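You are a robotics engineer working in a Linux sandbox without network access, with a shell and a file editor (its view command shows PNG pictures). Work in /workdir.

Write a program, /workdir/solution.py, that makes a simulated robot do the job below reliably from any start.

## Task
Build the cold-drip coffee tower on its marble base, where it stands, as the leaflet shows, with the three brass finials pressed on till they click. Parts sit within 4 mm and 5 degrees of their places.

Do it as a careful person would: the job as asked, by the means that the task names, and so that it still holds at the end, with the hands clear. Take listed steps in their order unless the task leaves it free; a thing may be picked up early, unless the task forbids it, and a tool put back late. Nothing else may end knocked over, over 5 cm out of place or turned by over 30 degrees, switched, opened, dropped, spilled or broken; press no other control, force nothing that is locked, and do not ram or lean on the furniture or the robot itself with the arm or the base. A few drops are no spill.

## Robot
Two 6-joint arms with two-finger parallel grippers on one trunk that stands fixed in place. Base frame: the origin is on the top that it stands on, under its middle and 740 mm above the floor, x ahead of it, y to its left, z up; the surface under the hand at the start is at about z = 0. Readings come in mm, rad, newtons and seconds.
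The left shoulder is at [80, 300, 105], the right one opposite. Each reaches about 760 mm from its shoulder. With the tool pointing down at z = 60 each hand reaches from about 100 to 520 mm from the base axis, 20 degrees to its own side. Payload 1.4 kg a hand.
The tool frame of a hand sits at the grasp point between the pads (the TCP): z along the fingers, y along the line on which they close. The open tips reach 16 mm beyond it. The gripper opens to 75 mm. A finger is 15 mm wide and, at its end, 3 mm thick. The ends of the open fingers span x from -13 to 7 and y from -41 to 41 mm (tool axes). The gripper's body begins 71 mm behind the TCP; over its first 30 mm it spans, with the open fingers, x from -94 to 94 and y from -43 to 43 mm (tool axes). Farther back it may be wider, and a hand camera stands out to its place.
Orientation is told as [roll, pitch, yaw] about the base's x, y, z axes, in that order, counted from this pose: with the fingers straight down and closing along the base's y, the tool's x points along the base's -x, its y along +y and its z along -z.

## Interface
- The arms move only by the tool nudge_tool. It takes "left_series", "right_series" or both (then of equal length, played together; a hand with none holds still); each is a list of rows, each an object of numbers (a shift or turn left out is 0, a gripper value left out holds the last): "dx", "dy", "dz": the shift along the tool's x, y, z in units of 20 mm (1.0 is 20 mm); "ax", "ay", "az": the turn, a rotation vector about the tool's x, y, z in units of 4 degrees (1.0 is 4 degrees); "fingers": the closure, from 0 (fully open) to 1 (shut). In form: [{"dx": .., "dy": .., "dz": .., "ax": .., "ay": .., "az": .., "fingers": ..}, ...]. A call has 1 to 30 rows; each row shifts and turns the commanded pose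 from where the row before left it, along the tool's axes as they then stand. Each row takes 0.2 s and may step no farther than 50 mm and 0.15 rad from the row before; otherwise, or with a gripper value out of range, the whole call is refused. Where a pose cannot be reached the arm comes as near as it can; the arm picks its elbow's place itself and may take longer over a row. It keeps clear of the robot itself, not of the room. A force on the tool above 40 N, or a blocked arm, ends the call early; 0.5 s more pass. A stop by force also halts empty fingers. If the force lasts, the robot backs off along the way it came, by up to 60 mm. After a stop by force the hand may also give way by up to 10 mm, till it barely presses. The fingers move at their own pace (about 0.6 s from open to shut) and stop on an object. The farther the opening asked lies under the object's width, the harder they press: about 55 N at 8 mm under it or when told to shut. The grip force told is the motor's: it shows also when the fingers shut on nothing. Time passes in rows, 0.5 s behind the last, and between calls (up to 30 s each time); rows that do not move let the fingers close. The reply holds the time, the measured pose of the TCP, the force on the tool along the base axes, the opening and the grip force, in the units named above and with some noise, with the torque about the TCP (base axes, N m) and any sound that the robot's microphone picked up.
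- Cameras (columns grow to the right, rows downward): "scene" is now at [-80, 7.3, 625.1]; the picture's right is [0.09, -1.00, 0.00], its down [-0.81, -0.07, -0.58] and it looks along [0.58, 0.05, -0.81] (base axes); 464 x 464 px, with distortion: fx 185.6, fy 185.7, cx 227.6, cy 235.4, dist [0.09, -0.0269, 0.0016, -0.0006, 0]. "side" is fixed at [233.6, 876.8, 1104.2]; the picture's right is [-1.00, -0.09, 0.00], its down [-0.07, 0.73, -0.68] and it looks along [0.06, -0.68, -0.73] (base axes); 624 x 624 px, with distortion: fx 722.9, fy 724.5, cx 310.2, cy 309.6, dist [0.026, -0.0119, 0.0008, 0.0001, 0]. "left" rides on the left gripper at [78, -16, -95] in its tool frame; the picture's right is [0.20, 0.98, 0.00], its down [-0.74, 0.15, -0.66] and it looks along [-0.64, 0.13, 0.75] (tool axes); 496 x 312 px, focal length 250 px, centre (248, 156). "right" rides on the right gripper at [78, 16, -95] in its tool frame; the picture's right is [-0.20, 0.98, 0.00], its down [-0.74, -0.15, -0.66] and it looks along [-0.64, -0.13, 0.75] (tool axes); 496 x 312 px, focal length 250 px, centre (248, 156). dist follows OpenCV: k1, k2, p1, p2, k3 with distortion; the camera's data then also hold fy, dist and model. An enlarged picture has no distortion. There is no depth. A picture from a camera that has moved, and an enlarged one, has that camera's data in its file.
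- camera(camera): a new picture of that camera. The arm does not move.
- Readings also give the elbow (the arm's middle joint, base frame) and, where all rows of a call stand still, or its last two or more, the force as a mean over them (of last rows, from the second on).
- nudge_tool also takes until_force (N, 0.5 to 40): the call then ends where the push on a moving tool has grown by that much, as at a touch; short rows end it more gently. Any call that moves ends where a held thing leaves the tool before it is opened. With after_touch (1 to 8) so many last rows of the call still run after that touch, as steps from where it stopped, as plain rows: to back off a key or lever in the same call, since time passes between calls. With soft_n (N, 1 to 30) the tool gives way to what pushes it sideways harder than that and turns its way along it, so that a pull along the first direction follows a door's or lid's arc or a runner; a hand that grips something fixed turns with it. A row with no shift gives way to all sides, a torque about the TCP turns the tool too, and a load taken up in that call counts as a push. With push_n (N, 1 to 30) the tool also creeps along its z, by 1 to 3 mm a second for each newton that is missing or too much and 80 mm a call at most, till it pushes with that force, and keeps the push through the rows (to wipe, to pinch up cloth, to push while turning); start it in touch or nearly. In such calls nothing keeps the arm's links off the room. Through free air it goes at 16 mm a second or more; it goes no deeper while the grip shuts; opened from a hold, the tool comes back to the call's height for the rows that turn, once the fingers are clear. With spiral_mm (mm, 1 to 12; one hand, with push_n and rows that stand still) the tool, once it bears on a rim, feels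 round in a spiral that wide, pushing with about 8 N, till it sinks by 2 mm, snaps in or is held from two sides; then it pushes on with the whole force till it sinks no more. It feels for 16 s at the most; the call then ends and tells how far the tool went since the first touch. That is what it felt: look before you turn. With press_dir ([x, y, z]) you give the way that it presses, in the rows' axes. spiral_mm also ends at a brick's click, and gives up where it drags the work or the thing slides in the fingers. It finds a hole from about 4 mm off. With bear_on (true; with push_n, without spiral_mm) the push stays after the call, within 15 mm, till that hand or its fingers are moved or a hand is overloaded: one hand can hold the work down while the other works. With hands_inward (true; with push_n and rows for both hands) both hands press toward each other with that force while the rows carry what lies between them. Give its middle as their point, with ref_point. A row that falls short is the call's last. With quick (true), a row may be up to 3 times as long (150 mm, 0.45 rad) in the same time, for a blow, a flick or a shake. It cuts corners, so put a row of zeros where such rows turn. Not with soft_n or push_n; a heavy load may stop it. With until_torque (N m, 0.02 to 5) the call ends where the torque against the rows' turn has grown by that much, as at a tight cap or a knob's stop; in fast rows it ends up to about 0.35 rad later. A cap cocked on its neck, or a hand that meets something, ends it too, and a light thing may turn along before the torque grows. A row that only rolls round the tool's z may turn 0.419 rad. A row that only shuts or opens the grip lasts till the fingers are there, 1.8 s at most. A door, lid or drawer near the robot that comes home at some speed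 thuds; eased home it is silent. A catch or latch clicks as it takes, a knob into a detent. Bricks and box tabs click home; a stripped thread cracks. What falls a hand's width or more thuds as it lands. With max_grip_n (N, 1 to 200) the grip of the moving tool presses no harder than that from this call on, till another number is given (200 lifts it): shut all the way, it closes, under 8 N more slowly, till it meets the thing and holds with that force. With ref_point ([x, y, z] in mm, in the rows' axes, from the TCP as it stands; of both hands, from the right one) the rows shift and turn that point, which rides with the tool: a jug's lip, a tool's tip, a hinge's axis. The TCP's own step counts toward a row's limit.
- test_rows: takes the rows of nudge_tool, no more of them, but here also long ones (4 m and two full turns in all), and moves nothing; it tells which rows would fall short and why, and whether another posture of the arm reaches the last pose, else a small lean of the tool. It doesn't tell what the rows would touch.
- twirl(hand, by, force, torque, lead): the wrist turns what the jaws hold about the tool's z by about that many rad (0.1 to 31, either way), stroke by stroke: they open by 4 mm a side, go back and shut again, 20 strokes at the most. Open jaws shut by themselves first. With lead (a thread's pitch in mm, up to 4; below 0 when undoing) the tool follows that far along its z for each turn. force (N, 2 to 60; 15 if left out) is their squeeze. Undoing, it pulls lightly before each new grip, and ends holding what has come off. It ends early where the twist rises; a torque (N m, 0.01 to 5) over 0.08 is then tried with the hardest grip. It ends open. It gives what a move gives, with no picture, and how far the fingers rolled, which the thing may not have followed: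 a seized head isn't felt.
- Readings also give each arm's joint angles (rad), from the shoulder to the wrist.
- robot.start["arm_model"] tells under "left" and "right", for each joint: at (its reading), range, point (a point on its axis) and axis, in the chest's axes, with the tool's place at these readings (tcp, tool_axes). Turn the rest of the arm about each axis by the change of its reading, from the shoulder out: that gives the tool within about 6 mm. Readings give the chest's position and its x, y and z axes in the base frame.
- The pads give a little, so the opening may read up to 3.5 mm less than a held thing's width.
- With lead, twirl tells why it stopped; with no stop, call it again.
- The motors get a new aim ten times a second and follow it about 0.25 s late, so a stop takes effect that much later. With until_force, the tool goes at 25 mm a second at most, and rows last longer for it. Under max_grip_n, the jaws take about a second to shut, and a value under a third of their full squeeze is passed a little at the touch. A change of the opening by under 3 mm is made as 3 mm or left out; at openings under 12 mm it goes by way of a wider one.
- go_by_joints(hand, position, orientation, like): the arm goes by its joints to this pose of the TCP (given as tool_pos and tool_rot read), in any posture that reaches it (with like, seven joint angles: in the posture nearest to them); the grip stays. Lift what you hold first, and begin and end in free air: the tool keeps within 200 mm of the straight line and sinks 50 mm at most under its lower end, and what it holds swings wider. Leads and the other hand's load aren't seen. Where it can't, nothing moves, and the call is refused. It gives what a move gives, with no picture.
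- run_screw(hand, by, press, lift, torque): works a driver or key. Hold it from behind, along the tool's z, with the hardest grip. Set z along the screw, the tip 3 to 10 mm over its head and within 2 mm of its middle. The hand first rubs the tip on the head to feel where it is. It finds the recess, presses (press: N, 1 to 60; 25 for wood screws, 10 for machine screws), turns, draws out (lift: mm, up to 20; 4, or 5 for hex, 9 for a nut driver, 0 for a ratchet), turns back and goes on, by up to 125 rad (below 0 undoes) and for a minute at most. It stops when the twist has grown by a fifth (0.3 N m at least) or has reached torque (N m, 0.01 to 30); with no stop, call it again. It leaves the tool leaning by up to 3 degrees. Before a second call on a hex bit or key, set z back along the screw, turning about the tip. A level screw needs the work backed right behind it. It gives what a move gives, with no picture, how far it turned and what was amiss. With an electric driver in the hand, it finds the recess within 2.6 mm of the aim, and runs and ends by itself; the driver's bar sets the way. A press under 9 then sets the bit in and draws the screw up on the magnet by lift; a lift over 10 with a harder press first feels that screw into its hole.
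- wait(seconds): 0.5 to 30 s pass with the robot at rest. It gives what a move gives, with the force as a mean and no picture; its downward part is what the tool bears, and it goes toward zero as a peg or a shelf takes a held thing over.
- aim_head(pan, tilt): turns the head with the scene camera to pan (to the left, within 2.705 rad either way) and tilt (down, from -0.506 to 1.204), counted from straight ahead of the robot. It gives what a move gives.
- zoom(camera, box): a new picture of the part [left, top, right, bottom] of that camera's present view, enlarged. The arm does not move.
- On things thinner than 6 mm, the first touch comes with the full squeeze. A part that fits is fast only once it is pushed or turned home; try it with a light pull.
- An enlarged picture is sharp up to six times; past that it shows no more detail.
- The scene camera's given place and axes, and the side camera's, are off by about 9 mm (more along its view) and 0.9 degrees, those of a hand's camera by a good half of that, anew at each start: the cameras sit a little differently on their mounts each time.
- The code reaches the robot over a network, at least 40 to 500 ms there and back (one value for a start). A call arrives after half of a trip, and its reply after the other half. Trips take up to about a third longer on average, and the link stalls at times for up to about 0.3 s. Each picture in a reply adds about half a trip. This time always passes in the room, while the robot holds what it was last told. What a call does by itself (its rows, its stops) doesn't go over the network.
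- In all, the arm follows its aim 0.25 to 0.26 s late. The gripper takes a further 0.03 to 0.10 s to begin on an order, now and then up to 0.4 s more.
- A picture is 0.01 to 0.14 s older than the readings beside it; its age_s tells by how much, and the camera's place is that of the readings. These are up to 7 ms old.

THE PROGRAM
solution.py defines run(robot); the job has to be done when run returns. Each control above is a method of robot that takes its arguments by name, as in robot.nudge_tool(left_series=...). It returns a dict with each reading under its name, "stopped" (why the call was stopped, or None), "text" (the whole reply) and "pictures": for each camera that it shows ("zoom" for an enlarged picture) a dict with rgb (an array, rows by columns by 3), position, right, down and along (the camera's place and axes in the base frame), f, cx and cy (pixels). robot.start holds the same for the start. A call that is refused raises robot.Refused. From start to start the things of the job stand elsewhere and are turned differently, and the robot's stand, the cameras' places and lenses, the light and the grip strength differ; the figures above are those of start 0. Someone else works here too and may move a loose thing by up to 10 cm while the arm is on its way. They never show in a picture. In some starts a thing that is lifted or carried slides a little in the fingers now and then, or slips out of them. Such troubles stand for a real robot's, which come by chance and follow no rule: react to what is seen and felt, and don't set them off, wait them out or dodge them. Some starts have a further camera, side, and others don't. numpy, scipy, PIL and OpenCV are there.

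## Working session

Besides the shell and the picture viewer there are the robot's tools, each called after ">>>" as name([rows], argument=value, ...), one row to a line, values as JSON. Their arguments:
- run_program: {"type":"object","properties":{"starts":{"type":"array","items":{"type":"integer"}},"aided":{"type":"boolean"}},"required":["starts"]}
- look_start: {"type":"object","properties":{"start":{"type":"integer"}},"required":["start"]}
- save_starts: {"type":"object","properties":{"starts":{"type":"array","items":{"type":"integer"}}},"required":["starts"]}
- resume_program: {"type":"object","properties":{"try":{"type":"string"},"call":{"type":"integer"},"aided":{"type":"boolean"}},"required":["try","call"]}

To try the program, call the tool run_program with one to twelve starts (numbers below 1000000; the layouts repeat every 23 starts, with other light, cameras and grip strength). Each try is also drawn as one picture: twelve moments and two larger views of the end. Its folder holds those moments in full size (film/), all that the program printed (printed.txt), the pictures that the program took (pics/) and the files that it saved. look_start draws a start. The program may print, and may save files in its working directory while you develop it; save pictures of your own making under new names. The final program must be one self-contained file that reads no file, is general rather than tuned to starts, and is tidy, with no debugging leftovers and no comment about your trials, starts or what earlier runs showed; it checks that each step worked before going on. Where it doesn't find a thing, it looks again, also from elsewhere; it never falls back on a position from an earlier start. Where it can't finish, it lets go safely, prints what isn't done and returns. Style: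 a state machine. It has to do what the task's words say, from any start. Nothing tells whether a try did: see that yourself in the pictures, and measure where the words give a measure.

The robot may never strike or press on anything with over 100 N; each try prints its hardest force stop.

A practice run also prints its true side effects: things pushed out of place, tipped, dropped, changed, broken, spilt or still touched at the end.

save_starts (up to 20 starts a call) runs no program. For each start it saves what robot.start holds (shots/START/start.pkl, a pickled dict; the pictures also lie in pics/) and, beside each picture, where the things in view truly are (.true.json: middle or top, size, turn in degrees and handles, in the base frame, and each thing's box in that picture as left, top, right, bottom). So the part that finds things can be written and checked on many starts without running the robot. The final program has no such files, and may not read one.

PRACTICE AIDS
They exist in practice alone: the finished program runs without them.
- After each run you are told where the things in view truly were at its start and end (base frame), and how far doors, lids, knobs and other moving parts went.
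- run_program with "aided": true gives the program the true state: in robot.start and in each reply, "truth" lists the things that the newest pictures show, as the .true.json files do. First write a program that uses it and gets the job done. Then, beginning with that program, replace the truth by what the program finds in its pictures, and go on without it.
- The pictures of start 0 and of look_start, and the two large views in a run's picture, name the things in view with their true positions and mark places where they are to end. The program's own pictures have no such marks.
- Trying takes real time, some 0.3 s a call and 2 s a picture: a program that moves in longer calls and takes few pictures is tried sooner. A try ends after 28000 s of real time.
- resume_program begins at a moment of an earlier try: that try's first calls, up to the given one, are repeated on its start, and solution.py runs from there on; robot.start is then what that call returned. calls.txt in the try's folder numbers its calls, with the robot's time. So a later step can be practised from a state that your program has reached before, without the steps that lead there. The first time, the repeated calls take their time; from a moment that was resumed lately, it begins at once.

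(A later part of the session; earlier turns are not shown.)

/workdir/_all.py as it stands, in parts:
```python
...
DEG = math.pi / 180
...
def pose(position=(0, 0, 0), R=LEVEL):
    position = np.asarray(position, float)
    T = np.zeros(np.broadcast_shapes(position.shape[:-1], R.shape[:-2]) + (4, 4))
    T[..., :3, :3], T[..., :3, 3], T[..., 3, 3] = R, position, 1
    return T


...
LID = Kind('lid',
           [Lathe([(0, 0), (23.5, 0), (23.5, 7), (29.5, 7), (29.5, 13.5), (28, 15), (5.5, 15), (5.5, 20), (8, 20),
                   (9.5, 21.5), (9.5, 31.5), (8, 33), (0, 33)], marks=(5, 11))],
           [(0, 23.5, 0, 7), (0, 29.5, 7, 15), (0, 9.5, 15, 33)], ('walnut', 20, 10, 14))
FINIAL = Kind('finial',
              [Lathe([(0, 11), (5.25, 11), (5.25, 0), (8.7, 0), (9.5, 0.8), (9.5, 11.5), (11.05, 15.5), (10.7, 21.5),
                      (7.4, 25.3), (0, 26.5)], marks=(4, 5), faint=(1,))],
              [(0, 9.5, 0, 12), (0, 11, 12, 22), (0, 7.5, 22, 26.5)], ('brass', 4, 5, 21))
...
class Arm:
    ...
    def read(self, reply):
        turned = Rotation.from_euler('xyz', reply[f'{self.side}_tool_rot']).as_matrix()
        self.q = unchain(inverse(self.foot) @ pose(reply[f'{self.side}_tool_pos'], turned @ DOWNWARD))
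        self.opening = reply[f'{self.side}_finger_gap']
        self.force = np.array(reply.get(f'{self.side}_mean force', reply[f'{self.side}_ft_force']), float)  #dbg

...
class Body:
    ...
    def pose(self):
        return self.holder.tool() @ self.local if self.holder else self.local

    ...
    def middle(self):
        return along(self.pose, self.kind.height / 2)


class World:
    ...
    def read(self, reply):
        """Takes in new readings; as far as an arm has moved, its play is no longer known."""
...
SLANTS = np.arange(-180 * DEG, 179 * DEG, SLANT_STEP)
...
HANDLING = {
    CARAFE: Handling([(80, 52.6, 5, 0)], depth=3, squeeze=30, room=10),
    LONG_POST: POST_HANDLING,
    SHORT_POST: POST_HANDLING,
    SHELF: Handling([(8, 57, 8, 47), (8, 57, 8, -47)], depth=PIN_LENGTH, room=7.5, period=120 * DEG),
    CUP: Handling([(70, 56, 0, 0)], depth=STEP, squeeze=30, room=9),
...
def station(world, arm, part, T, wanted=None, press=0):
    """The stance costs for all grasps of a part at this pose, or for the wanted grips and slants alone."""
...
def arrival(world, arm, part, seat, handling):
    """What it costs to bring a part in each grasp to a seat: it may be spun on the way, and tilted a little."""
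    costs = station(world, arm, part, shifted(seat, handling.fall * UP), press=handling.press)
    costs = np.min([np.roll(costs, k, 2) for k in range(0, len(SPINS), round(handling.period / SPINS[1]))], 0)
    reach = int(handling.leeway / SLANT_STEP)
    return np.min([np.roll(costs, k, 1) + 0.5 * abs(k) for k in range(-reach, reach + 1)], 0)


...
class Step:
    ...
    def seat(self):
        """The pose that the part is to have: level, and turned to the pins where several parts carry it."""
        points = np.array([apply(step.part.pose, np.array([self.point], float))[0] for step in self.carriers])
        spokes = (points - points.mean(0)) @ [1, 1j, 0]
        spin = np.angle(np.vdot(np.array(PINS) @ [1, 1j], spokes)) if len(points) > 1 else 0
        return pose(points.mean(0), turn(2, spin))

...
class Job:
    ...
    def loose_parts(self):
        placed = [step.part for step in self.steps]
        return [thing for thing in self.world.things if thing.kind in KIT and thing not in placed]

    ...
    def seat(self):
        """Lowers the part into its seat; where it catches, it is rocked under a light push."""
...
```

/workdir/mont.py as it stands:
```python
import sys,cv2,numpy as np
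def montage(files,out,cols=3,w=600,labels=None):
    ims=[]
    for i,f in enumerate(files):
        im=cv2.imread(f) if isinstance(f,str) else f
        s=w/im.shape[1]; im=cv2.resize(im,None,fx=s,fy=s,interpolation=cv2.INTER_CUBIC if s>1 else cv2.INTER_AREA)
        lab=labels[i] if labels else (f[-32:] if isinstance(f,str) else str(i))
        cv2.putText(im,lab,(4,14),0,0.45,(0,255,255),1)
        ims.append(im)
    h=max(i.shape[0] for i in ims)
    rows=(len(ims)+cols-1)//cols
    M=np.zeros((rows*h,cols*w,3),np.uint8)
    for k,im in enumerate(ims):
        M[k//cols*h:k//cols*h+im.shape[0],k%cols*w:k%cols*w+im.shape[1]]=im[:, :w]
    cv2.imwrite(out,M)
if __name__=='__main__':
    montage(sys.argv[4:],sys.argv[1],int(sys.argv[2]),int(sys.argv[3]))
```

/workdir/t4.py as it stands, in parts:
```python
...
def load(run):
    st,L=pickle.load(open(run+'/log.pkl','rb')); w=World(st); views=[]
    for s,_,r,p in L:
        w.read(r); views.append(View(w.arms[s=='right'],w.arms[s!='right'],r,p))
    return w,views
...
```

```bash
cd /workdir; cat src/j_eyes.py; cat dbg.py
```

```text
# ----------------------------------------------------------------------------------------------------- looking

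KIT = {SHELF: 2, TANK: 1, CUP: 1, LONG_POST: 3, SHORT_POST: 3, CARAFE: 1, LID: 1, FILTER: 1, SCREEN: 1, FINIAL: 3}
# Spots on the table that the left camera looks at in a survey; the right one takes their mirror images.
SURVEY_SPOTS = [(420, 20), (420, 20), (520, 200), (480, 380), (480, 380), (300, 380), (220, 200), (220, -60)]


def frame_round(kind, poses, margin):
    """Points that a picture has to frame to show a thing at all these poses with a margin."""
    spheres = kind.spheres()
    points = apply(np.array(poses), spheres[:, :3]).reshape(-1, 1, 3)
    return (points + (margin + spheres[:, 3].max()) * np.r_[LEVEL, -LEVEL]).reshape(-1, 3)


class Eyes:
    """Aims the hand cameras and brings what they see into the world model."""

    def __init__(self, hands):
        self.hands, self.world = hands, hands.world
        self.aims = []

    def missing(self):
        """How many parts of each kind have not been found."""
        counts = {kind: count - sum(thing.kind is kind for thing in self.world.things) for kind, count in KIT.items()}
        return {kind: count for kind, count in counts.items() if count}

    def aim(self, arm, spot, size, distance, elevation, unlike=(), spared=()):
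        """Takes the camera to where it sees a spot from another side than before. Tells whether there is such a place."""
        unlike = [*unlike, *(eye for aimed, eye in self.aims if norm(aimed - spot) < 30)]
        q = viewpoint(self.world, arm, spot, size, distance, elevation, unlike, dict.fromkeys(spared))
        if q is None:
            return False
        self.hands.go(arm, q)
        self.hands.set_fingers(arm, FULL_OPENING)
        self.aims.append((spot, arm.camera.pose[:3, 3]))
        return True

    def look(self, arm, things, points=None, leeway=None):
        """Takes a picture and measures the things in it. Returns the support for each that shows."""
        view = self.hands.picture(arm, points)
        supports = self.world.observe(view, things, leeway)
        dbg_view(self.world, view, things, supports)  #dbg
        return supports

    def nearest_arm(self, spot):
        """The arm that is to look at a spot, with the other one out of its way."""
        arm = min(self.world.arms, key=lambda arm: norm(arm.foot[:3, 3] - spot) + CHANCE.uniform(0, 120))
        self.hands.park(self.world.other(arm))
        return arm

    def survey(self):
        """Looks over the whole table with both arms for the base and for all parts that are missing."""
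        world, views = self.world, []
        world.uncharted = [PARTS_ANYWHERE]
        for arm in world.arms:
            self.hands.park(world.other(arm))
            views += [self.hands.picture(arm) for x, y in SURVEY_SPOTS
                      if self.aim(arm, np.array([x, arm.sign * y, 20]), 100, 310, 52 * DEG)]
        dbg_views(views)  #dbg
        if not world.base:
            self.calibrate(views)
            self.find_base(views)
        self.search(views)
        world.uncharted = []

    def calibrate(self, views):
        """Learns each camera's colour cast, and its place on the hand from the fingers, which all its views share."""
        for arm in self.world.arms:
            own = [view for view in views if view.arm is arm]
            if len(own) < 3:
                raise Setback(f'the {arm.side} camera has too few views')
            arm.colour_cast = colour_cast(own)
            blend = dict(own[0].picture, rgb=np.mean([view.picture['rgb'] for view in own], 0))
            if not self.world.measure_fingers(View(arm, self.world.other(arm), None, blend)):
                raise Setback(f'the {arm.side} camera does not make out its fingers')

    def find_base(self, views):
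        """Finds the marble base by its colour and rim, then its pins; the mat lies square under it."""
        world = self.world
        for view in world.revisit(views):
            view.pose = view.arm.camera.pose
        search = Search(world, views)
        for poses in search.suspects(BARE_BASE, 4):
            T = pose(poses[0][:3, 3])
            sights = search.sights(BARE_BASE, T, 5)
            fits = [world.fit(view, BARE_BASE, T, [], spread(20, 3 * DEG)) for view, _ in sights]
            dbg('   base?', T[:3, 3], [fit and round(fit.support, 2) for fit in fits])  #dbg
            if sum(fit.support > 0.66 for fit in fits if fit) > 2:
                break
        else:
            raise Setback('the marble base is not in sight')
        world.base = base = world.add(BARE_BASE, T, spread(20, 0.05 * DEG, 0.5, 2 * DEG))
        for view in world.revisit([view for view, _ in sights] + views):
            world.measure(view, base)
        world.mat = world.add(MAT, pose(base.pose[:3, 3]), spread(3, 0.01 * DEG, 0.1, 1 * DEG), anchor=base)
        for view in world.revisit(views):
            world.observe(view, [base, world.mat])
        spun = base.pose @ pose(R=turn(2, np.arange(-60, 60, 2) * DEG))
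        matches = [sum(search.edge_match([sight], BASE, T, FINE_SHIFTS, 1).max() for sight in sights) for T in spun]
        base.kind, base.local = BASE, spun[np.argmax(matches)]
        dbg('   base', base.pose[:3, 3], 'spin', np.argmax(matches) * 2 - 60, np.round(np.max(matches) - np.percentile(matches, [90, 50]), 2))  #dbg
        for view in world.revisit(view for view, _ in sights):
            world.observe(view, [base, world.mat])

    def search(self, views):
        """Finds the missing parts in the views and measures them there."""
        world = self.world
        for view in world.revisit(views):
            world.lock(view)
        search = Search(world, views)
        found = [thing for kind, count in self.missing().items() for thing in search.find(kind, count)]
        for view in world.revisit(views):
            supports = world.observe(view, found)
            dbg_view(world, view, found, supports)  #dbg
        return found

    def search_round(self, box):
        """Looks from three sides for what has gone astray in an uncharted box."""
        spot = box.mean(0) + 20 * UP
        arm = self.nearest_arm(spot)
        views = [self.hands.picture(arm) for _ in range(3) if self.aim(arm, spot, 160, 290, 55 * DEG)]
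        dbg_views(views)  #dbg
        if views:
            self.search(views)

    def inspect(self, thing):
        """Takes a close look at a thing to tell how it lies; it is lost if that doesn't show it."""
        world, kind = self.world, thing.kind
        arm = self.nearest_arm(thing.middle)
        if not self.aim(arm, thing.middle, max(kind.height, 2 * kind.radius), 190, 50 * DEG, spared=[thing]):
            thing.sure = True
            return
        self.look(arm, [])
        view = self.hands.picture(arm, frame_round(kind, [thing.pose], 22))
        dbg_views([view])  #dbg
        world.lose(thing)
        for thing in Search(world, [view]).find(kind, 1):
            support = world.measure(view, thing)
            dbg_view(world, view, [thing], {thing: support or 0})  #dbg
            thing.sure = True
            world.uncharted.pop()




# ---- development hooks
import pickle, time, os, traceback
np.set_printoptions(suppress=True, linewidth=200, precision=2)
DBG = {'calls': 0, 'views': 0, 'truth': [], 'log': open('log.txt', 'w')}
def dbg(*a):
    print(*a, file=DBG['log'], flush=True)
def dbg_twist(A, B):
    d = between(A, B); return '%s %s' % (d[:3].round(1), (d[3:] / DEG).round(1))
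def dbg_call(hands, control, arguments, reply):
    DBG['calls'] += 1
    known = ('time', 'left_', 'right_', 'left joints allow', 'right joints allow', 'chest', 'head pan', 'stopped', 'text', 'pictures', 'truth')
    odd = {k: v for k, v in reply.items() if not k.startswith(known)}
    if reply['stopped'] or odd or 'push_n' in arguments:
        dbg('   !!', reply['stopped'], odd, [l for l in reply['text'].split('\n') if not l.startswith(known)][:6])
def dbg_state(job, state):
    w = job.world
    dbg('[%s] t=%.0f cpu=%.0f call=%d' % (state.name, w.readings['time'], time.process_time(), DBG['calls']))
    if state in (State.CHOOSE, State.SEAT, State.RECOVER):
        robot = job.robot; job.hands.robot = job.robot = None
        readings, w.readings = w.readings, {k: v for k, v in w.readings.items() if k != 'pictures'}
        with open('state_%d.pkl' % DBG['calls'], 'wb') as f: DbgPickler(f).dump((job, state.name))
        job.hands.robot = job.robot = robot; w.readings = readings
    if STOP and eval(STOP): raise KeyError('stop')
class DbgPickler(pickle.Pickler):
    def persistent_id(self, o):
        if isinstance(o, (Kind, type)):
            for k, v in globals().items():
                if v is o: return k
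        return None
class DbgUnpickler(pickle.Unpickler):
    def persistent_load(self, k): return globals()[k]
def dbg_draw(world, view, things, scale=1.5):
    im = cv2.resize((255 * (view.picture['rgb'][:, :, ::-1] / 255) ** 0.7).astype(np.uint8), None, fx=scale, fy=scale, interpolation=cv2.INTER_CUBIC)
    for t in things:
        o = Outline(view, t.kind, t.pose, world.hidden_test(view, [t]), 7)
        for p in (o.pixels + 0.5) * scale - 0.5: cv2.circle(im, (int(p[0] * 16), int(p[1] * 16)), 10, (0, 255, 0), -1, cv2.LINE_AA, 4)
    return im[::-1, ::-1]
def dbg_pack(view):
    return dict(side=view.arm.side, pose=view.pose, pic={k: v for k, v in view.picture.items() if k != 'rgb'}, png=cv2.imencode('.png', view.picture['rgb'])[1],
                readings={k: v for k, v in view.readings.items() if k != 'pictures'})
def dbg_views(views):
    with open('set_%d.pkl' % DBG['calls'], 'wb') as f: pickle.dump([dbg_pack(v) for v in views], f)
    dbg('   set_%d' % DBG['calls'], len(views))
def dbg_view(world, view, things, supports):
    DBG['views'] += 1
    cv2.imwrite('v%03d.jpg' % DBG['views'], dbg_draw(world, view, things))
    with open('v%03d.pkl' % DBG['views'], 'wb') as f:
        pickle.dump(dict(dbg_pack(view), things=[(t.kind.name, t.pose, t.holder is not None, t in things) for t in world.things],
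                         arms=[(a.q, a.errors.copy(), a.opening) for a in world.arms]), f)
    dbg('   v%03d' % DBG['views'], view.arm.side[0], 'lock', getattr(view, 'locked', None), ' '.join('%s:%.2f' % (t.kind.name.split()[0], s) for t, s in supports.items()))
STOP = ''
def run(robot):
    try:
        if RESUME:
            with open(RESUME, 'rb') as f: job, state = DbgUnpickler(f).load()
            job.hands.robot = job.robot = robot; DBG['calls'] = int(RESUME.split('_')[-1][:-4])
            job.run(State[state])
        else:
            Job(robot).run()
    except Exception:
        dbg(traceback.format_exc()); print(traceback.format_exc()[-300:])
```

```bash
cd /workdir; cat src/k_job.py
```

```text
# --------------------------------------------------------------------------------------------------------- job

MOST_SETBACKS = 10
ABSENT = 0.48
GIVE_PER_NEWTON = 0.35
SLIP = spread(5, 8 * DEG)
NUDGE = spread(6, 6 * DEG, 3)


@dataclass(eq=False)
class Step:
    """A step of the leaflet: a part of this kind goes to this point of the parts that the carrying steps placed."""
    name: str
    kind: Kind
    carriers: list
    point: tuple
    part: Body = None
    setbacks: int = 0
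    failed: list = field(default_factory=list)

    def seat(self):
        """The pose that the part is to have: level, and turned to the pins where several parts carry it."""
        points = np.array([apply(step.part.pose, np.array([self.point], float))[0] for step in self.carriers])
        spokes = (points - points.mean(0)) @ [1, 1j, 0]
        spin = np.angle(np.vdot(np.array(PINS) @ [1, 1j], spokes)) if len(points) > 1 else 0
        return pose(points.mean(0), turn(2, spin))

    def fits(self, part):
        """Whether a part sits well in this step's place."""
        seat = self.seat()
        return (norm(part.middle - along(seat, self.kind.height / 2)) < 3.2
                and angle_between(part.pose[:3, 2], UP) < 4 * DEG)

    def below(self):
        """The steps that carry this one, and those that carry them."""
        return self.carriers + [step for carrier in self.carriers for step in carrier.below()]


def leaflet(base):
    """The steps in their order."""
    base = Step('base', BASE, [], (), base)
    carafe = Step('carafe', CARAFE, [base], (0, 0, BASE_TOP))
    long_posts = [Step(f'long post {i + 1}', LONG_POST, [base], (*pin, BASE_TOP)) for i, pin in enumerate(PINS)]
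    lower = Step('lower shelf', SHELF, long_posts, (0, 0, LONG_POST.height - PIN_LENGTH))
    cup = Step('brew cup', CUP, [lower], (0, 0, SHELF_TOP - STEP))
    disc = Step('filter disc', FILTER, [cup], (0, 0, STEP + 3))
    screen = Step('drip screen', SCREEN, [cup], (0, 0, CUP.height - HANDLING[SCREEN].depth))
    short_posts = [Step(f'short post {i + 1}', SHORT_POST, [below], (0, 0, LONG_POST.height - PIN_LENGTH + SHELF_TOP))
                   for i, below in enumerate(long_posts)]
    upper = Step('upper shelf', SHELF, short_posts, (0, 0, SHORT_POST.height - PIN_LENGTH))
    finials = [Step(f'finial {i + 1}', FINIAL, [below], (0, 0, SHORT_POST.height - PIN_LENGTH + SHELF_TOP))
               for i, below in enumerate(short_posts)]
    tank = Step('water tank', TANK, [upper], (0, 0, SHELF_TOP - STEP))
    lid = Step('lid', LID, [tank], (0, 0, TANK.height - HANDLING[LID].depth))
    return [carafe, long_posts[0], long_posts[2], long_posts[1], lower, cup, disc, screen, *short_posts, upper,
            *finials, tank, lid]


class State(Enum):
    RISE = auto()
    SURVEY = auto()
    CHOOSE = auto()
    FIND = auto()
    REACH = auto()
    GRASP = auto()
    CARRY = auto()
    SEAT = auto()
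    PRESS = auto()
    RELEASE = auto()
    CHECK = auto()
    RECOVER = auto()
    WITHDRAW = auto()
    END = auto()


class Job:
    """The state machine. Each state is the method of that name and returns the next; a setback leads to RECOVER."""

    def __init__(self, robot):
        self.robot, self.world = robot, World(robot.start)
        self.hands = Hands(robot, self.world)
        self.eyes = Eyes(self.hands)
        self.step = Step('survey', None, [], ())
        self.steps, self.plan, self.fit, self.empty_sag = [], None, None, None

    def run(self, state=State.RISE):
        while state is not State.END:
            dbg_state(self, state)  #dbg
            try:
                state = getattr(self, state.name.lower())()
            except (Setback, self.robot.Refused) as setback:
                print(f'{self.step.name}: {setback}')
                dbg('SETBACK', self.step.name, setback)  #dbg
                self.step.setbacks += 1
                state = State.RECOVER if self.step.setbacks < 2 * MOST_SETBACKS else State.END
        undone = [step.name for step in self.steps if not step.part] if self.steps else ['the whole tower']
        print('Not done: ' + ', '.join(undone) if undone else 'The tower is built.')

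    @property
    def handling(self):
        return HANDLING[self.step.kind] if self.plan.rest is None else putting_by(self.step.kind)

    def goal(self):
        return self.step.seat() if self.plan.rest is None else self.plan.rest

    def target(self, height):
        """The tool's pose that has the part so high over its goal."""
        return shifted(self.goal() @ self.fit, height * UP) @ inverse(self.plan.part.local)

    def offset(self):
        return between(self.goal() @ self.fit, self.plan.part.pose)

    def loose_parts(self):
        placed = [step.part for step in self.steps]
        return [thing for thing in self.world.things if thing.kind in KIT and thing not in placed]

    def landmarks(self):
        """The things that show where the goal is, the one that bears the part first."""
        if self.plan.rest is not None:
            return [self.world.mat]
        steps = self.step.below() + [step for step in self.steps if step.kind is SHELF and step.part]
        parts = [step.part for step in steps if along(step.part.pose, step.kind.height)[2] > self.goal()[2, 3] - 125]
        return list(dict.fromkeys(parts))

    def watch(self, leeway, own=True):
        """Measures the part and its goal with the idle arm's camera and the working one's. Returns the part's supports."""
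        arm, part = self.plan.arm, self.plan.part
        things, frame = self.landmarks() + [part], frame_round(part.kind, [part.pose, self.goal()], 25)
        cameras = [(arm, None)] * own + [(self.world.other(arm), frame)]
        supports = [self.eyes.look(camera, things, points, {part: leeway}).get(part) for camera, points in cameras]
        dbg('   offset', dbg_twist(self.goal() @ self.fit, part.pose), 'F', arm.force, 'doubt %.2f' % self.world.doubt(part, things[0]))  #dbg
        return [support for support in supports if support is not None]

    def post_observer(self, height):
        """Takes the idle arm's camera to a new view of the spot so high over the goal."""
        arm, part = self.plan.arm, self.plan.part
        return self.eyes.aim(self.world.other(arm), self.goal()[:3, 3] + height * UP, max(2 * part.kind.radius, 40),
                             200, 35 * DEG, [arm.camera.pose[:3, 3]], [part])

    def rise(self):
        """Lifts the hands from among the parts."""
        for arm in self.world.arms:
            self.hands.set_fingers(arm, 30)
            if not self.hands.slide(arm, arm.foot @ pose((325, 0, 235), turn(1, -33 * DEG) @ DOWNWARD), 14):
                raise Setback(f'the {arm.side} hand was stopped as it rose')
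        return State.SURVEY

    def survey(self):
        """Finds the base and the parts, and looks again from other sides while some are missing."""
        for _ in range(3):
            self.eyes.survey()
            if not self.eyes.missing():
                break
        self.steps = leaflet(self.world.base)
        return State.CHOOSE

    def choose(self):
        """Takes the next step of the leaflet and plans which arm takes which part, and how."""
        world, step = self.world, next((step for step in self.steps if not step.part), None)
        if step is None or step.setbacks >= MOST_SETBACKS:
            return State.WITHDRAW
        self.step, self.plan = step, None
        parts = [thing for thing in self.loose_parts() if thing.kind is step.kind]
        if world.uncharted or not parts or not all(thing.sure for thing in world.things):
            return State.FIND
        leaning = [part for part in parts if 5 * DEG < angle_between(part.pose[:3, 2], UP) < 30 * DEG]
        self.plan = (leaning and plan_move(world, leaning, step.seat(), step.failed)
                     or plan_move(world, parts, step.seat(), step.failed)
                     or cheapest(filter(None, (plan_detour(world, part, step.seat(), step.failed) for part in parts))))
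        if not self.plan:
            for part in parts:
                part.sure = False
            raise Setback('no grasp serves')
        dbg(step.name, self.plan.arm.side, 'cost', round(self.plan.cost, 1), 'slant', round(math.atan2(-self.plan.grasp[2, 0], -self.plan.grasp[2, 2]) / DEG), 'from', self.plan.part.middle.round(), self.plan.part.pose[:3, 2], 'rest', self.plan.rest is not None and self.plan.rest[:3, 2:].T)  #dbg
        return State.REACH

    def find(self):
        """Looks for a lost part round its last place, at a doubtful one closely, or else over the whole table."""
        world = self.world
        doubtful = [thing for thing in world.things if not thing.sure]
        if world.uncharted:
            self.step.setbacks += 1
            self.eyes.search_round(world.uncharted[-1])
            world.uncharted.pop()
            if self.eyes.missing() and not world.uncharted:
                self.eyes.survey()
        elif doubtful:
            self.eyes.inspect(doubtful[0])
        else:
            self.step.setbacks += 2
            self.eyes.survey()
        return State.CHOOSE

    def reach(self):
        """Brings the open hand up to the part, and sees that it and its neighbours are still there."""
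        world, arm, part = self.world, self.plan.arm, self.plan.part
        opening = HANDLING[part.kind].opening
        self.hands.park(world.other(arm))
        self.hands.set_fingers(arm, min(opening, arm.opening))
        self.hands.go(arm, arm.joints(stand_off(world, arm, part.pose @ self.plan.grasp, opening)))
        world.loosen(part, spread(2, 1 * DEG, 0.5))
        near = [thing for thing in world.things if norm(thing.middle - part.middle) < 110 + thing.kind.radius]
        supports = self.eyes.look(arm, near, leeway={part: NUDGE})
        if supports.get(part, 1) < ABSENT:
            world.lose(part)
            raise Setback('the part is not where it was')
        if supports.get(part, 1) < world.LEAST_SUPPORT:
            part.sure = False
            raise Setback('the part does not lie as it did')
        self.hands.set_fingers(arm, opening)
        return State.GRASP

    def grasp(self):
        """Closes in on the part, grips it, lifts it and measures how it sits in the hand."""
        world, hands, arm, part = self.world, self.hands, self.plan.arm, self.plan.part
        handling, tool = HANDLING[part.kind], part.pose @ self.plan.grasp
        start = stand_off(world, arm, tool, arm.opening)
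        hands.steer(arm, start, 3, 2)
        hands.steer(arm, twist(start, 0.6 * between(start, tool)), 1, 1)
        if self.eyes.look(arm, [part]).get(part, 1) < ABSENT:
            part.sure = False
            hands.slide(arm, start)
            raise Setback('the part is not between the fingers')
        hands.steer(arm, part.pose @ self.plan.grasp, 1, 3, 6)
        hands.set_fingers(arm, 0, max_grip_n=handling.squeeze)
        dbg('   gap', arm.opening, 'for', handling.grips[0][1])  #dbg
        if not handling.holds(arm.opening):
            part.sure = False
            hands.set_fingers(arm, handling.opening)
            hands.slide(arm, start)
            raise Setback('the fingers have missed the part')
        local = inverse(arm.tool()) @ part.pose
        world.put(part, shifted(local, [0, -(local @ self.plan.grasp)[1, 3], 0]), spread(1.5, 2 * DEG), holder=arm)
        arm.held, self.empty_sag = part, arm.sag
        hands.steer(arm, shifted(arm.tool(), handling.rise * UP), 2.5, 3, 6)
        self.eyes.look(arm, [part], leeway={part: SLIP})
        dbg('   in hand', dbg_twist(inverse(self.plan.grasp), part.local), 'gap', arm.opening)  #dbg
        return State.CARRY

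    def carry(self):
        """Brings the part over its goal, and has the idle arm look on until both are known well."""
        world, arm, part = self.world, self.plan.arm, self.plan.part
        cost, self.fit = plan_placing(world, arm, self.goal(), self.handling)
        if np.isinf(cost):
            self.put_by()
            return State.CARRY
        self.hands.park(world.other(arm))
        self.hands.go(arm, arm.joints(self.target(self.handling.depth + HOVER)))
        world.loosen(part, spread(1, 1.5 * DEG))
        self.eyes.look(arm, self.landmarks() + [part], leeway={part: SLIP})
        for _ in range(3 if self.plan.rest is None else 0):
            if self.post_observer(self.handling.depth + HOVER):
                supports = self.watch(SLIP, own=False)
                if max(supports, default=0) >= world.LEAST_SUPPORT and world.doubt(part, self.landmarks()[0]) < 0.9:
                    break
        return State.SEAT

    def put_by(self):
        """Changes the plan so that the part in the hand is set down for a new grasp."""
        plan = plan_putting_by(self.world, self.plan, self.step.seat())
        if not plan:
            raise Setback('the part cannot be set down as it is held')
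        self.plan = plan

    def seat(self):
        """Lowers the part into its seat; where it catches, it is rocked under a light push."""
        hands, arm, handling = self.hands, self.plan.arm, self.handling
        hands.steer(arm, self.target(handling.depth + 6), 1, 2)
        self.watch(SLIP)
        hands.steer(arm, self.target(handling.depth + 3), 0.6, 4)
        hands.heard, push = '', 0
        while (height := self.offset()[2] + GIVE_PER_NEWTON * push) > handling.fall + 0.8:
            if push:
                self.rock(height, push)
            else:
                self.lower(height)
            dbg('   push', push, 'reads', dbg_twist(self.goal() @ self.fit, self.plan.part.pose), 'F', arm.force)  #dbg
            left = self.offset()[2] + GIVE_PER_NEWTON * push
            if left > height - 1.5:
                if left < handling.fall + handling.proud:
                    break
                push += 1.5
                if push > 6:
                    raise Setback('the part does not go into its place')
        if push:
            hands.slide(arm, self.target(self.offset()[2] + GIVE_PER_NEWTON * push), push=0.3, learn=0)
        self.world.strain(arm)
        self.watch(SLIP)
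        if norm(self.offset()[:2]) > handling.proud + 1 or self.offset()[2] > handling.fall + handling.proud + 1:
            raise Setback('the part is not in its place')
        return State.PRESS if handling.press else State.RELEASE

    def lower(self, height):
        """One step down, a short one where the part enters its seat; the arm's drift aside is partly made good."""
        arm, handling = self.plan.arm, self.handling
        aim = max(height - (5 if height > handling.depth - 4 else 12), handling.fall or -3)
        if not self.hands.slide(arm, self.target(aim), 3, learn=0):
            raise Setback('the hand was stopped as it lowered the part')
        arm.sag = arm.sag + 0.3 * (arm.joints(self.target(self.offset()[2])) - arm.q)

    def rock(self, height, push):
        """Circles the part a little while it is pushed down, so that its chamfers can guide it."""
        a = np.arange(15) * math.pi / 3
        circles = (2 + push / 2) * np.sin(a * 3 / 14)[:, None] * np.c_[np.cos(a), np.sin(a), 0 * a]
        way = self.plan.arm.joints(shifted(self.target(height), circles))
        if not self.hands.follow(self.plan.arm, way, push=push, learn=0):
            raise Setback('the hand was stopped as it rocked the part')

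    def press(self):
        """Pushes a finial straight down in short pulses, harder each time, until it is heard to click."""
        arm = self.plan.arm
        for rows, force in enumerate(np.linspace(19, self.handling.press, 3), 2):
            q = arm.joints(self.target(self.offset()[2]))
            forces = np.r_[4, 8, 10, np.full(rows, force), 10, 5, 2]
            commands = q + arm.sag + forces[:, None] * arm.lead_per_newton(q)
            self.hands.play(arm, np.clip(commands, JOINT_LOW + 0.004, JOINT_HIGH - 0.004))
            dbg('   press', force, self.hands.heard, 'reads', dbg_twist(self.goal() @ self.fit, self.plan.part.pose), 'F', arm.force)  #dbg
            if 'snap' in self.hands.heard:
                self.step.part = self.plan.part
                return State.RELEASE
        raise Setback('the finial does not click')

    def release(self):
        """Takes the strain off the arm, opens the fingers and backs off."""
        world, arm, part = self.world, self.plan.arm, self.plan.part
        arm.sag = self.empty_sag
        self.hands.slide(arm, self.target(self.offset()[2] - 1), learn=0)
        self.hands.set_fingers(arm, self.handling.opening)
        arm.held = None
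        settled = self.goal() @ pose(R=self.fit[:3, :3] @ alignment(UP, self.fit[2, :3]))
        world.put(part, settled, spread(1.5, 1.5 * DEG, 3, 0.5 * DEG), anchor=self.landmarks()[0])
        world.strain(arm)
        if not self.hands.slide(arm, stand_off(world, arm, arm.tool(), arm.opening), 6):
            raise Setback('the hand was stopped as it left the part')
        return State.CHECK

    def check(self):
        """Sees whether the part sits in its place; if not, it counts as a loose part again."""
        part = self.plan.part
        if self.plan.rest is not None:
            part.sure = False
            self.step.setbacks += 1
            return State.CHOOSE
        supports = self.watch(NUDGE)
        for _ in range(2):
            if not (max(supports, default=0) >= self.world.LEAST_SUPPORT and self.step.fits(part)):
                if self.post_observer(part.kind.height):
                    supports += self.watch(NUDGE, own=False)
        if not self.step.part:
            if max(supports, default=1) < ABSENT:
                self.world.lose(part)
                raise Setback('the part has not stayed in its place')
            if not self.step.fits(part):
                raise Setback('the part sits askew')
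        self.step.part = part
        self.eyes.aims.clear()
        return State.CHOOSE

    def recover(self):
        """After a setback: a part that is still in the hand is lifted clear and tried again, or put by."""
        if not self.steps:
            return State.SURVEY if self.step.setbacks < MOST_SETBACKS else State.WITHDRAW
        if not self.plan:
            return State.CHOOSE
        world, arm, part = self.world, self.plan.arm, self.plan.part
        self.step.failed.append(self.plan)
        if not arm.held:
            return State.CHOOSE
        self.hands.call('wait', seconds=1)
        if arm.opening < 3:
            print(f'{self.step.name}: the part has slipped out of the fingers')
            arm.held, arm.sag = None, self.empty_sag
            world.lose(part)
            return State.CHOOSE
        world.strain(arm)
        self.hands.slide(arm, shifted(arm.tool(), self.clearing_lift() * UP), 5, learn=0)
        self.eyes.look(arm, [part], leeway={part: SLIP})
        if self.step.setbacks % 4 == 0 or self.step.setbacks >= MOST_SETBACKS:
            self.put_by()
        return State.CARRY

    def clearing_lift(self):
        """How far the part in the hand has to rise to be clear of its goal."""
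        rise = self.handling.depth + HOVER - (self.plan.part.pose - self.goal())[2, 3]
        return max(rise, 8) if norm((self.plan.part.pose - self.goal())[:2, 3]) < 30 else 8

    def withdraw(self):
        """Takes both hands clear of the tower."""
        for arm in sorted(self.world.arms, key=lambda arm: bool(self.plan) and arm is self.plan.arm):
            self.hands.park(arm)
        return State.END


def run(robot):
    Job(robot).run()
```

```bash
cd /workdir; cat lib.py crop.py shape.py lg.sh; ls runs | tail -5; ls runs/017_start5 | grep -v '^v[0-9]' | head -70 | tr '\n' ' '
```

```text
import glob,pickle,time,json,sys,os
exec(compile(''.join(open(f).read() for f in sorted(glob.glob('/workdir/src/*.py'))),'/workdir/_all.py','exec'))
open('/workdir/_all.py','w').write(''.join(open(f).read() for f in sorted(glob.glob('/workdir/src/*.py'))))
DBG={'calls':0}; VERBOSE=[False]
def dbg(*a):
    if VERBOSE[0]: print(*a)
def dbg_view(*a): pass
def dbg_views(*a): pass
from mont import montage
np.set_printoptions(suppress=True,linewidth=170,precision=2)
def draw(world,view,things=None,scale=2,flip=True):
    rgb=view.picture['rgb']
    im=cv2.resize((255*(rgb[:,:,::-1]/255)**0.7).astype(np.uint8),None,fx=scale,fy=scale,interpolation=cv2.INTER_CUBIC)
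    for t in (world.things if things is None else things):
        o=Outline(view,t.kind,t.pose,world.hidden_test(view,[t]))
        for p in (o.pixels+0.5)*scale-0.5: cv2.circle(im,(int(p[0]*16),int(p[1]*16)),12,(0,255,0),-1,cv2.LINE_AA,4)
    return im[::-1,::-1].copy() if flip else im
# crop.py run kindname n1 n2 ... : overlay of a thing, cropped
from lib import *
KN={k.name:k for k in (BASE,MAT,*KIT)}
class A: pass
def vload(f):
    d=pickle.load(open(f,'rb')); pic=dict(d['pic'],rgb=cv2.imdecode(d['png'],1))
    arms=[Arm('left'),Arm('right')]
    for a,(q,e,o) in zip(arms,d['arms']): a.q,a.errors,a.opening=q,e,o; a.camera=A(); a.camera.pose=d['pose']; a.fingers=A()
    i=d['side']=='right'; v=View(arms[i],arms[1-i],d['readings'],pic)
    w=World.__new__(World); w.things=[]
    for n,T,held,seen in d['things']:
        b=Body(KN[n],T,None); b.held=held; b.seen=seen; w.things.append(b)
    return v,w
def crop(v,w,t,size=420,dots=True,kind=None,T=None):
    K=kind or t.kind; T=t.pose if T is None else T
    px,_=v.project(frame_round(K,[T],2)); lo,hi=np.clip([px.min(0),px.max(0)],0,v.size); c=(lo+hi)/2; h=max((hi-lo).max()/2,8); s=size/(2*h)
    M=np.array([[-s,0,size/2+s*c[0]],[0,-s,size/2+s*c[1]]]); rgb=v.picture['rgb'][:,:,::-1]
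    im=cv2.warpAffine((255*(rgb/255)**0.6).astype(np.uint8),M,(size,size),flags=cv2.INTER_CUBIC)
    if dots:
        o=Outline(v,K,T,w.hidden_test(v,[t]),9/s)
        for p in o.pixels@M[:,:2].T+M[:,2]: cv2.circle(im,(int(p[0]*16),int(p[1]*16)),14,(0,255,0),-1,cv2.LINE_AA,4)
    return im
def pick(w,name):
    ts=[t for t in w.things if t.kind.name.startswith(name)]
    return max(ts,key=lambda t:2*t.held+t.seen+t.pose[2,3]/1000)
if __name__=='__main__':
    ims=[];L=[]
    for n in sys.argv[3:]:
        v,w=vload('runs/%s/v%03d.pkl'%(sys.argv[1],int(n))); ims.append(crop(v,w,pick(w,sys.argv[2]))); L.append(n)
    montage(ims,'v/m1.png',3,420,L)
from crop import *
from scipy.optimize import least_squares
def gather(name,runs,zoom=True,most=14):
    out=[]
    for r in runs:
        for line in open(f'runs/{r}/log.txt'):
            if line.startswith('   v') and (' %s:'%name.split()[0]) in line:
                v,w=vload('runs/%s/%s.pkl'%(r,line.split()[0])); t=pick(w,name)
                if not t.seen: continue
                scale=v.focal/norm(v.eye-t.middle)
                if scale>(2.2 if zoom else 1.5) and len(Outline(v,t.kind,t.pose,w.hidden_test(v,[t])))>60: out.append((v,w,t,r[-3:]+line.split()[0]))
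    return [out[i] for i in np.unique(np.linspace(0,len(out)-1,most).astype(int))]
def refit(K,S,wide=False):
    sup=[]
    for v,w,t,_ in S:
        C=spread(2,2*DEG); h=w.hidden_test(v,[t])
        f=max((w.fit(v,K,t.local,[t],C) for _ in range(3)),key=lambda f:f.support) if wide else fit_edges([(v,h)],K,t.local,C,np.zeros(6))
        t.local=twist(t.local,f.step); sup.append(f.support)
    return np.array(sup)
def score(K,S):
    tot=0
    for v,w,t,_ in S:
        o=Outline(v,K,t.local,lambda p:v.own_arm.hides(v.eye,p,True)|v.other_arm.hides(v.eye,p,False)|np.any([Placed(u.kind,u.pose).hides(v.eye,p) for u in w.things if u is not t and norm(u.middle-t.middle)<130]+[np.zeros(len(p),bool)],0),7)
        pk=o.peaks(1.5); e=np.zeros(6); P=np.linalg.inv(spread(1,1*DEG))
        for _ in range(3): I,b,s=o.equations(pk,e,1); e=np.linalg.solve(I+P,b)
        off,st=pk; tot+=np.mean(np.max(st*np.exp(-0.5*((off-(o.jacobian@e)[:,None])/np.hypot(0.6,0.1*o.scale)[:,None])**2),1))
    return tot/len(S)
def optimise(make,p,S):
    p=dict(p); print('old',refit(S[0][2].kind,S,True).round(2),len(S)); print('start',refit(make(**p),S,True).round(2))
    for step in (1,0.5,0.25):
        best=score(make(**p),S)
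        for k in p:
            for sg in (1,-1):
                n=0
                while n<3 and (s:=score(make(**dict(p,**{k:p[k]+sg*step})),S))>best+3e-4: best=s; p[k]+=sg*step; n+=1
                if n: break
        print(step,round(best,3),p,refit(make(**p),S).round(2),flush=True)
    K=make(**p); montage([crop(v,w,t,kind=K,size=330) for v,w,t,_ in S[::max(1,len(S)//8)][:8]],'v/shape_%s.png'%K.name[:3],4,330)
RUNS=['017_start2','017_start5']
if __name__=='__main__':
  if sys.argv[1]=='lid':
    def make(a,b,c,d,e,f,g,h,i,j,k,l,m,n):
        return Kind('lid',[Lathe([(0,0),(a,0),(b,c),(b,d),(29.5,d),(29.5,e),(f,g),(h,g),(h,i),(j,k),(j,l),(m,n),(0,n)],marks=(1,5,6,9,10,11))],LID.tubes)
    optimise(make,dict(a=21.5,b=23.5,c=2,d=8,e=14,f=28,g=15.5,h=5.5,i=20,j=9.5,k=22.5,l=32,m=7.5,n=34),gather('lid',RUNS,False))
  if sys.argv[1]=='screen':
    def make(a,b,c,d,e,f,g,h,i):
        return Kind('screen',[Lathe([(0,0),(a,0),(b,c),(b,d),(29.5,d),(29.5,e),(f,e),(f,g-1),(f-1,g),(h,g),(h,i),(0,i)],faint=(10,))],SCREEN.tubes)
    optimise(make,dict(a=22.5,b=23.5,c=1,d=5,e=8,f=15,g=22,h=11,i=8),gather('drip',RUNS,False))
#!/bin/bash
# lg.sh run 'from-regex' 'to-regex'
awk "/$2/{f=1} f{print} f&&/$3/&&!/$2/{exit}" runs/$1/log.txt | cut -c1-${W:-150}
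015_start13
015_start2
016_start2
017_start2
017_start5
calls.txt film film.png log.txt pics printed.txt set_109.pkl set_114.pkl set_119.pkl set_123.pkl set_128.pkl set_56.pkl set_698.pkl set_704.pkl set_710.pkl set_714.pkl solution.py state_109.pkl state_114.pkl state_119.pkl state_123.pkl state_128.pkl state_150.pkl state_165.pkl state_186.pkl state_209.pkl state_227.pkl state_244.pkl state_262.pkl state_282.pkl state_303.pkl state_325.pkl state_346.pkl state_369.pkl state_388.pkl state_411.pkl state_434.pkl state_453.pkl state_475.pkl state_495.pkl state_516.pkl state_535.pkl state_553.pkl state_572.pkl state_593.pkl state_611.pkl state_630.pkl state_652.pkl state_673.pkl state_693.pkl state_698.pkl state_704.pkl state_710.pkl state_714.pkl state_737.pkl state_761.pkl state_782.pkl state_800.pkl state_811.pkl state_829.pkl state_849.pkl state_865.pkl state_882.pkl state_905.pkl 
```

```bash
cd /workdir; grep -n "SETBACK" runs/017_start*/log.txt; cat runs/017_start5/printed.txt; grep -n "^\[CHOOSE" runs/017_start5/log.txt
```

```text
runs/017_start2/log.txt:104:SETBACK carafe the part does not go into its place
runs/017_start2/log.txt:126:SETBACK carafe the part is not in its place
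runs/017_start2/log.txt:188:SETBACK long post 1 the part does not go into its place
runs/017_start2/log.txt:801:SETBACK water tank the part is not in its place
runs/017_start2/log.txt:824:SETBACK water tank the part is not in its place
runs/017_start2/log.txt:892:SETBACK lid the part does not go into its place
runs/017_start5/log.txt:667:SETBACK finial 3 no grasp serves
runs/017_start5/log.txt:676:SETBACK finial 3 no grasp serves
runs/017_start5/log.txt:685:SETBACK finial 3 no grasp serves
runs/017_start5/log.txt:694:SETBACK finial 3 no grasp serves
runs/017_start5/log.txt:790:SETBACK water tank the part is not in its place
runs/017_start5/log.txt:854:SETBACK lid the part does not go into its place
finial 3: no grasp serves
finial 3: no grasp serves
finial 3: no grasp serves
finial 3: no grasp serves
water tank: the part is not in its place
lid: the part does not go into its place
The tower is built.
65:[CHOOSE] t=268 cpu=91 call=109
72:[CHOOSE] t=301 cpu=95 call=114
78:[CHOOSE] t=316 cpu=98 call=119
84:[CHOOSE] t=323 cpu=100 call=123
90:[CHOOSE] t=337 cpu=103 call=128
128:[CHOOSE] t=396 cpu=112 call=165
172:[CHOOSE] t=477 cpu=121 call=209
210:[CHOOSE] t=535 cpu=130 call=244
250:[CHOOSE] t=605 cpu=139 call=282
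293:[CHOOSE] t=678 cpu=149 call=325
337:[CHOOSE] t=749 cpu=158 call=369
380:[CHOOSE] t=820 cpu=164 call=411
420:[CHOOSE] t=891 cpu=172 call=453
461:[CHOOSE] t=962 cpu=179 call=495
500:[CHOOSE] t=1029 cpu=187 call=535
539:[CHOOSE] t=1091 cpu=196 call=572
579:[CHOOSE] t=1158 cpu=205 call=611
623:[CHOOSE] t=1230 cpu=213 call=652
666:[CHOOSE] t=1297 cpu=220 call=693
669:[CHOOSE] t=1297 cpu=228 call=693
675:[CHOOSE] t=1320 cpu=231 call=698
678:[CHOOSE] t=1320 cpu=239 call=698
684:[CHOOSE] t=1345 cpu=241 call=704
687:[CHOOSE] t=1345 cpu=249 call=704
693:[CHOOSE] t=1371 cpu=251 call=710
696:[CHOOSE] t=1371 cpu=260 call=710
702:[CHOOSE] t=1387 cpu=262 call=714
750:[CHOOSE] t=1466 cpu=271 call=761
817:[CHOOSE] t=1587 cpu=285 call=829
887:[CHOOSE] t=1735 cpu=297 call=905
```

```bash
cd /workdir; cp -r src old/src_4; cat > t23.py <<'EOF'
from lib import *
class DbgUnpickler(pickle.Unpickler):
    def persistent_load(self, k): return globals()[k]
def sload(f):
    return DbgUnpickler(open(f,'rb')).load()
if __name__=='__main__':
    job,st=sload('runs/017_start5/state_693.pkl'); w=job.world
    step=next(s for s in job.steps if not s.part); part=[t for t in job.loose_parts() if t.kind is FINIAL][0]
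    print(part.pose, step.seat())
    for t in w.things: print(t.kind.name,t.middle.round(),t.pose[:3,2])
    for arm in w.arms:
        on=arrival(w,arm,part,step.seat(),HANDLING[FINIAL]); s=station(w,arm,part,part.pose)
        print(arm.side,'onward slants',[(round(SLANTS[i]/DEG),round(on[0,i].min(),1)) for i in range(len(SLANTS)) if np.isfinite(on[0,i]).any()])
        print(arm.side,'station slants',[(round(SLANTS[i]/DEG),round(s[0,i].min(),1)) for i in range(len(SLANTS)) if np.isfinite(s[0,i]).any()])
EOF
python t23.py; sed -n 660,712p runs/017_start5/log.txt | cut -c1-170
```

```text
[[ -0.02   0.99  -0.12 260.9 ]
 [ -0.11  -0.12  -0.99  15.93]
 [ -0.99  -0.01   0.11   9.53]
 [  0.     0.     0.     1.  ]] [[  1.    -0.     0.   396.92]
 [  0.     1.     0.   -54.3 ]
 [  0.     0.     1.   272.76]
 [  0.     0.     0.     1.  ]]
marble base [426.  -0.  23.] [-0. -0.  1.]
mat [426.  -1.  26.] [-0. -0.  1.]
shelf [428.   0. 268.] [0. 0. 1.]
shelf [427.  -1. 153.] [ 0. -0.  1.]
water tank [ 506. -161.   67.] [-0. -0.  1.]
brew cup [428.  -1. 171.] [0. 0. 1.]
long post [396.  53.  98.] [0. 0. 1.]
long post [489.  -1.  97.] [0.01 0.   1.  ]
long post [395. -55.  98.] [0.01 0.   1.  ]
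short post [490.  -1. 220.] [ 0.01 -0.    1.  ]
short post [397. -54. 221.] [ 0.01 -0.    1.  ]
short post [396.  54. 221.] [ 0.01 -0.    1.  ]
carafe [425.  -1.  74.] [ 0. -0.  1.]
lid [ 532. -250.   21.] [-0.   -0.02  1.  ]
filter disc [428.  -1. 186.] [-0.    0.01  1.  ]
drip screen [429.  -1. 221.] [0. 0. 1.]
finial [397.  53. 286.] [-0.01 -0.01  1.  ]
finial [259.   3.  11.] [-0.12 -0.99  0.11]
finial [490.  -1. 286.] [-0.    0.01  1.  ]
left onward slants [(50, np.float64(1.6)), (55, np.float64(1.3)), (60, np.float64(1.3)), (65, np.float64(1.3)), (70, np.float64(1.2)), (75, np.float64(1.2)), (80, np.float64(1.2)), (85, np.float64(1.2)), (90, np.float64(1.3)), (95, np.float64(1.5)), (100, np.float64(2.3))]
left station slants []
right onward slants [(-65, np.float64(3.4)), (-60, np.float64(2.4)), (-55, np.float64(2.1)), (45, np.float64(1.2)), (50, np.float64(1.1)), (55, np.float64(1.1)), (60, np.float64(1.1)), (65, np.float64(1.0)), (70, np.float64(1.0)), (75, np.float64(1.1)), (80, np.float64(1.1)), (85, np.float64(1.2)), (90, np.float64(1.2)), (95, np.float64(1.2)), (100, np.float64(1.2)), (105, np.float64(1.3)), (110, np.float64(1.5)), (115, np.float64(1.9)), (120, np.float64(3.8))]
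right station slants []
   press 19.0 snap reads [-0.4  0.5  0.1] [ 0.2  0.2 -0.1] F [-0.1  0.1 -0.4]
[RELEASE] t=1291 cpu=219 call=687
[CHECK] t=1296 cpu=219 call=690
   v192 l lock 0.81 shelf:0.82 finial:0.80 short:0.81
   v193 r lock 0.72 finial:0.84 shelf:0.86
   offset [ 0.  -0.3  0.4] [ 0.8 -0.4  0. ] F [-0.26 -0.6  -0.51] doubt 0.35
[CHOOSE] t=1297 cpu=220 call=693
SETBACK finial 3 no grasp serves
[RECOVER] t=1297 cpu=228 call=693
[CHOOSE] t=1297 cpu=228 call=693
[FIND] t=1297 cpu=228 call=693
   v194 r lock 0.76 
   set_698 1
   trial finial [30, 30, 30, 30, 18, 0] colour 0.51 (array([260.,   2.,  12.]), array([-0.13, -0.98,  0.12]))
   v195 r lock None finial:0.83
[CHOOSE] t=1320 cpu=231 call=698
SETBACK finial 3 no grasp serves
[RECOVER] t=1320 cpu=239 call=698
[CHOOSE] t=1320 cpu=239 call=698
[FIND] t=1320 cpu=239 call=698
   v196 l lock 0.81 
   set_704 1
   trial finial [29, 29, 29, 19, 16, 0] colour 0.48 (array([261.,   3.,  12.]), array([-0.12, -0.99,  0.11]))
   v197 l lock None finial:0.81
[CHOOSE] t=1345 cpu=241 call=704
SETBACK finial 3 no grasp serves
[RECOVER] t=1345 cpu=249 call=704
[CHOOSE] t=1345 cpu=249 call=704
[FIND] t=1345 cpu=249 call=704
   v198 r lock 0.86 
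   set_710 1
   trial finial [31, 31, 31, 31, 19, 0] colour 0.53 (array([260.,   3.,  12.]), array([-0.13, -0.99,  0.07]))
   v199 r lock None finial:0.83
[CHOOSE] t=1371 cpu=251 call=710
SETBACK finial 3 no grasp serves
[RECOVER] t=1371 cpu=260 call=710
[CHOOSE] t=1371 cpu=260 call=710
[FIND] t=1371 cpu=260 call=710
   v200 r lock 0.76 
   set_714 1
   trial finial [29, 29, 29, 29, 11, 0] colour 0.48 (array([259.,   2.,  13.]), array([-0.12, -0.99,  0.1 ]))
   v201 r lock None finial:0.82
[CHOOSE] t=1387 cpu=262 call=714
finial 3 left cost 2.9 slant 85 from [259.   1.  13.] [-0.12 -0.99  0.1 ] rest False
[REACH] t=1387 cpu=263 call=714
   v202 l lock 0.68 marble:0.72 finial:0.68
[GRASP] t=1404 cpu=264 call=719
   steer [ 0.   3.  -3.3] [-1. -0. -0.]
   steer [ 0.5 -0.2  0.6] [-0.3 -0.2  0.6]
   steer [  6.2  -1.6 -22.7] [-0.3 -0.2  0.6]
   v203 l lock 0.72 finial:0.72
   steer [  4.8  -1.2 -17.3] [0.6 0.1 0.2]
   steer [ 0.7 -0.7 -3.9] [0.3 0.1 0.1]
```

```bash
cd /workdir; python - <<'EOF'
import re
s=open('shape.py').read()
s=s.replace("(29.5,d),(29.5,e),(f,g),(h,g),(h,i),(j,k),(j,l),(m,n),(0,n)],marks=(1,5,6,9,10,11))],LID.tubes)","(29.5,d),(29.5,e),(f,g),(h,g),(h,i),(j,k),(j,l),(m,n),(0,n)],marks=(1,5,6,9,10,11))],LID.tubes)")
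s=s.replace("dict(a=21.5,b=23.5,c=2,d=8,e=14,f=28,g=15.5,h=5.5,i=20,j=9.5,k=22.5,l=32,m=7.5,n=34)","dict(a=21.5,b=23.5,c=2,d=7,e=12,f=28,g=13.5,h=5.75,i=17.5,j=10,k=19.5,l=31,m=8,n=33)")
open('shape.py','w').write(s)
EOF
time python shape.py lid
```

```text
old [0.63 0.64 0.54 0.68 0.68 0.69 0.64 0.62 0.59 0.64 0.64 0.6  0.63 0.6 ] 14
start [0.75 0.76 0.77 0.8  0.79 0.81 0.8  0.81 0.79 0.8  0.81 0.82 0.75 0.82]
1 0.64 {'a': 21.5, 'b': 23.5, 'c': 2, 'd': 7, 'e': 12, 'f': 28, 'g': 13.5, 'h': 5.75, 'i': 16.5, 'j': 10, 'k': 20.5, 'l': 31, 'm': 8, 'n': 33} [0.76 0.77 0.77 0.81 0.8  0.82 0.8  0.82 0.79 0.79 0.8  0.82 0.74 0.82]
0.5 0.669 {'a': 21.5, 'b': 24.0, 'c': 2, 'd': 7, 'e': 12, 'f': 28, 'g': 13.5, 'h': 5.75, 'i': 17.0, 'j': 10, 'k': 20.0, 'l': 31, 'm': 8, 'n': 33} [0.77 0.78 0.77 0.82 0.8  0.83 0.82 0.84 0.8  0.81 0.81 0.83 0.75 0.83]
0.25 0.674 {'a': 21.75, 'b': 24.0, 'c': 1.75, 'd': 7, 'e': 12, 'f': 28, 'g': 13.5, 'h': 5.75, 'i': 17.0, 'j': 9.75, 'k': 20.0, 'l': 31, 'm': 8, 'n': 33} [0.77 0.77 0.78 0.81 0.8  0.83 0.81 0.84 0.81 0.81 0.82 0.83 0.75 0.83]
real	0m15.546s
user	0m21.326s
sys	0m0.279s
```

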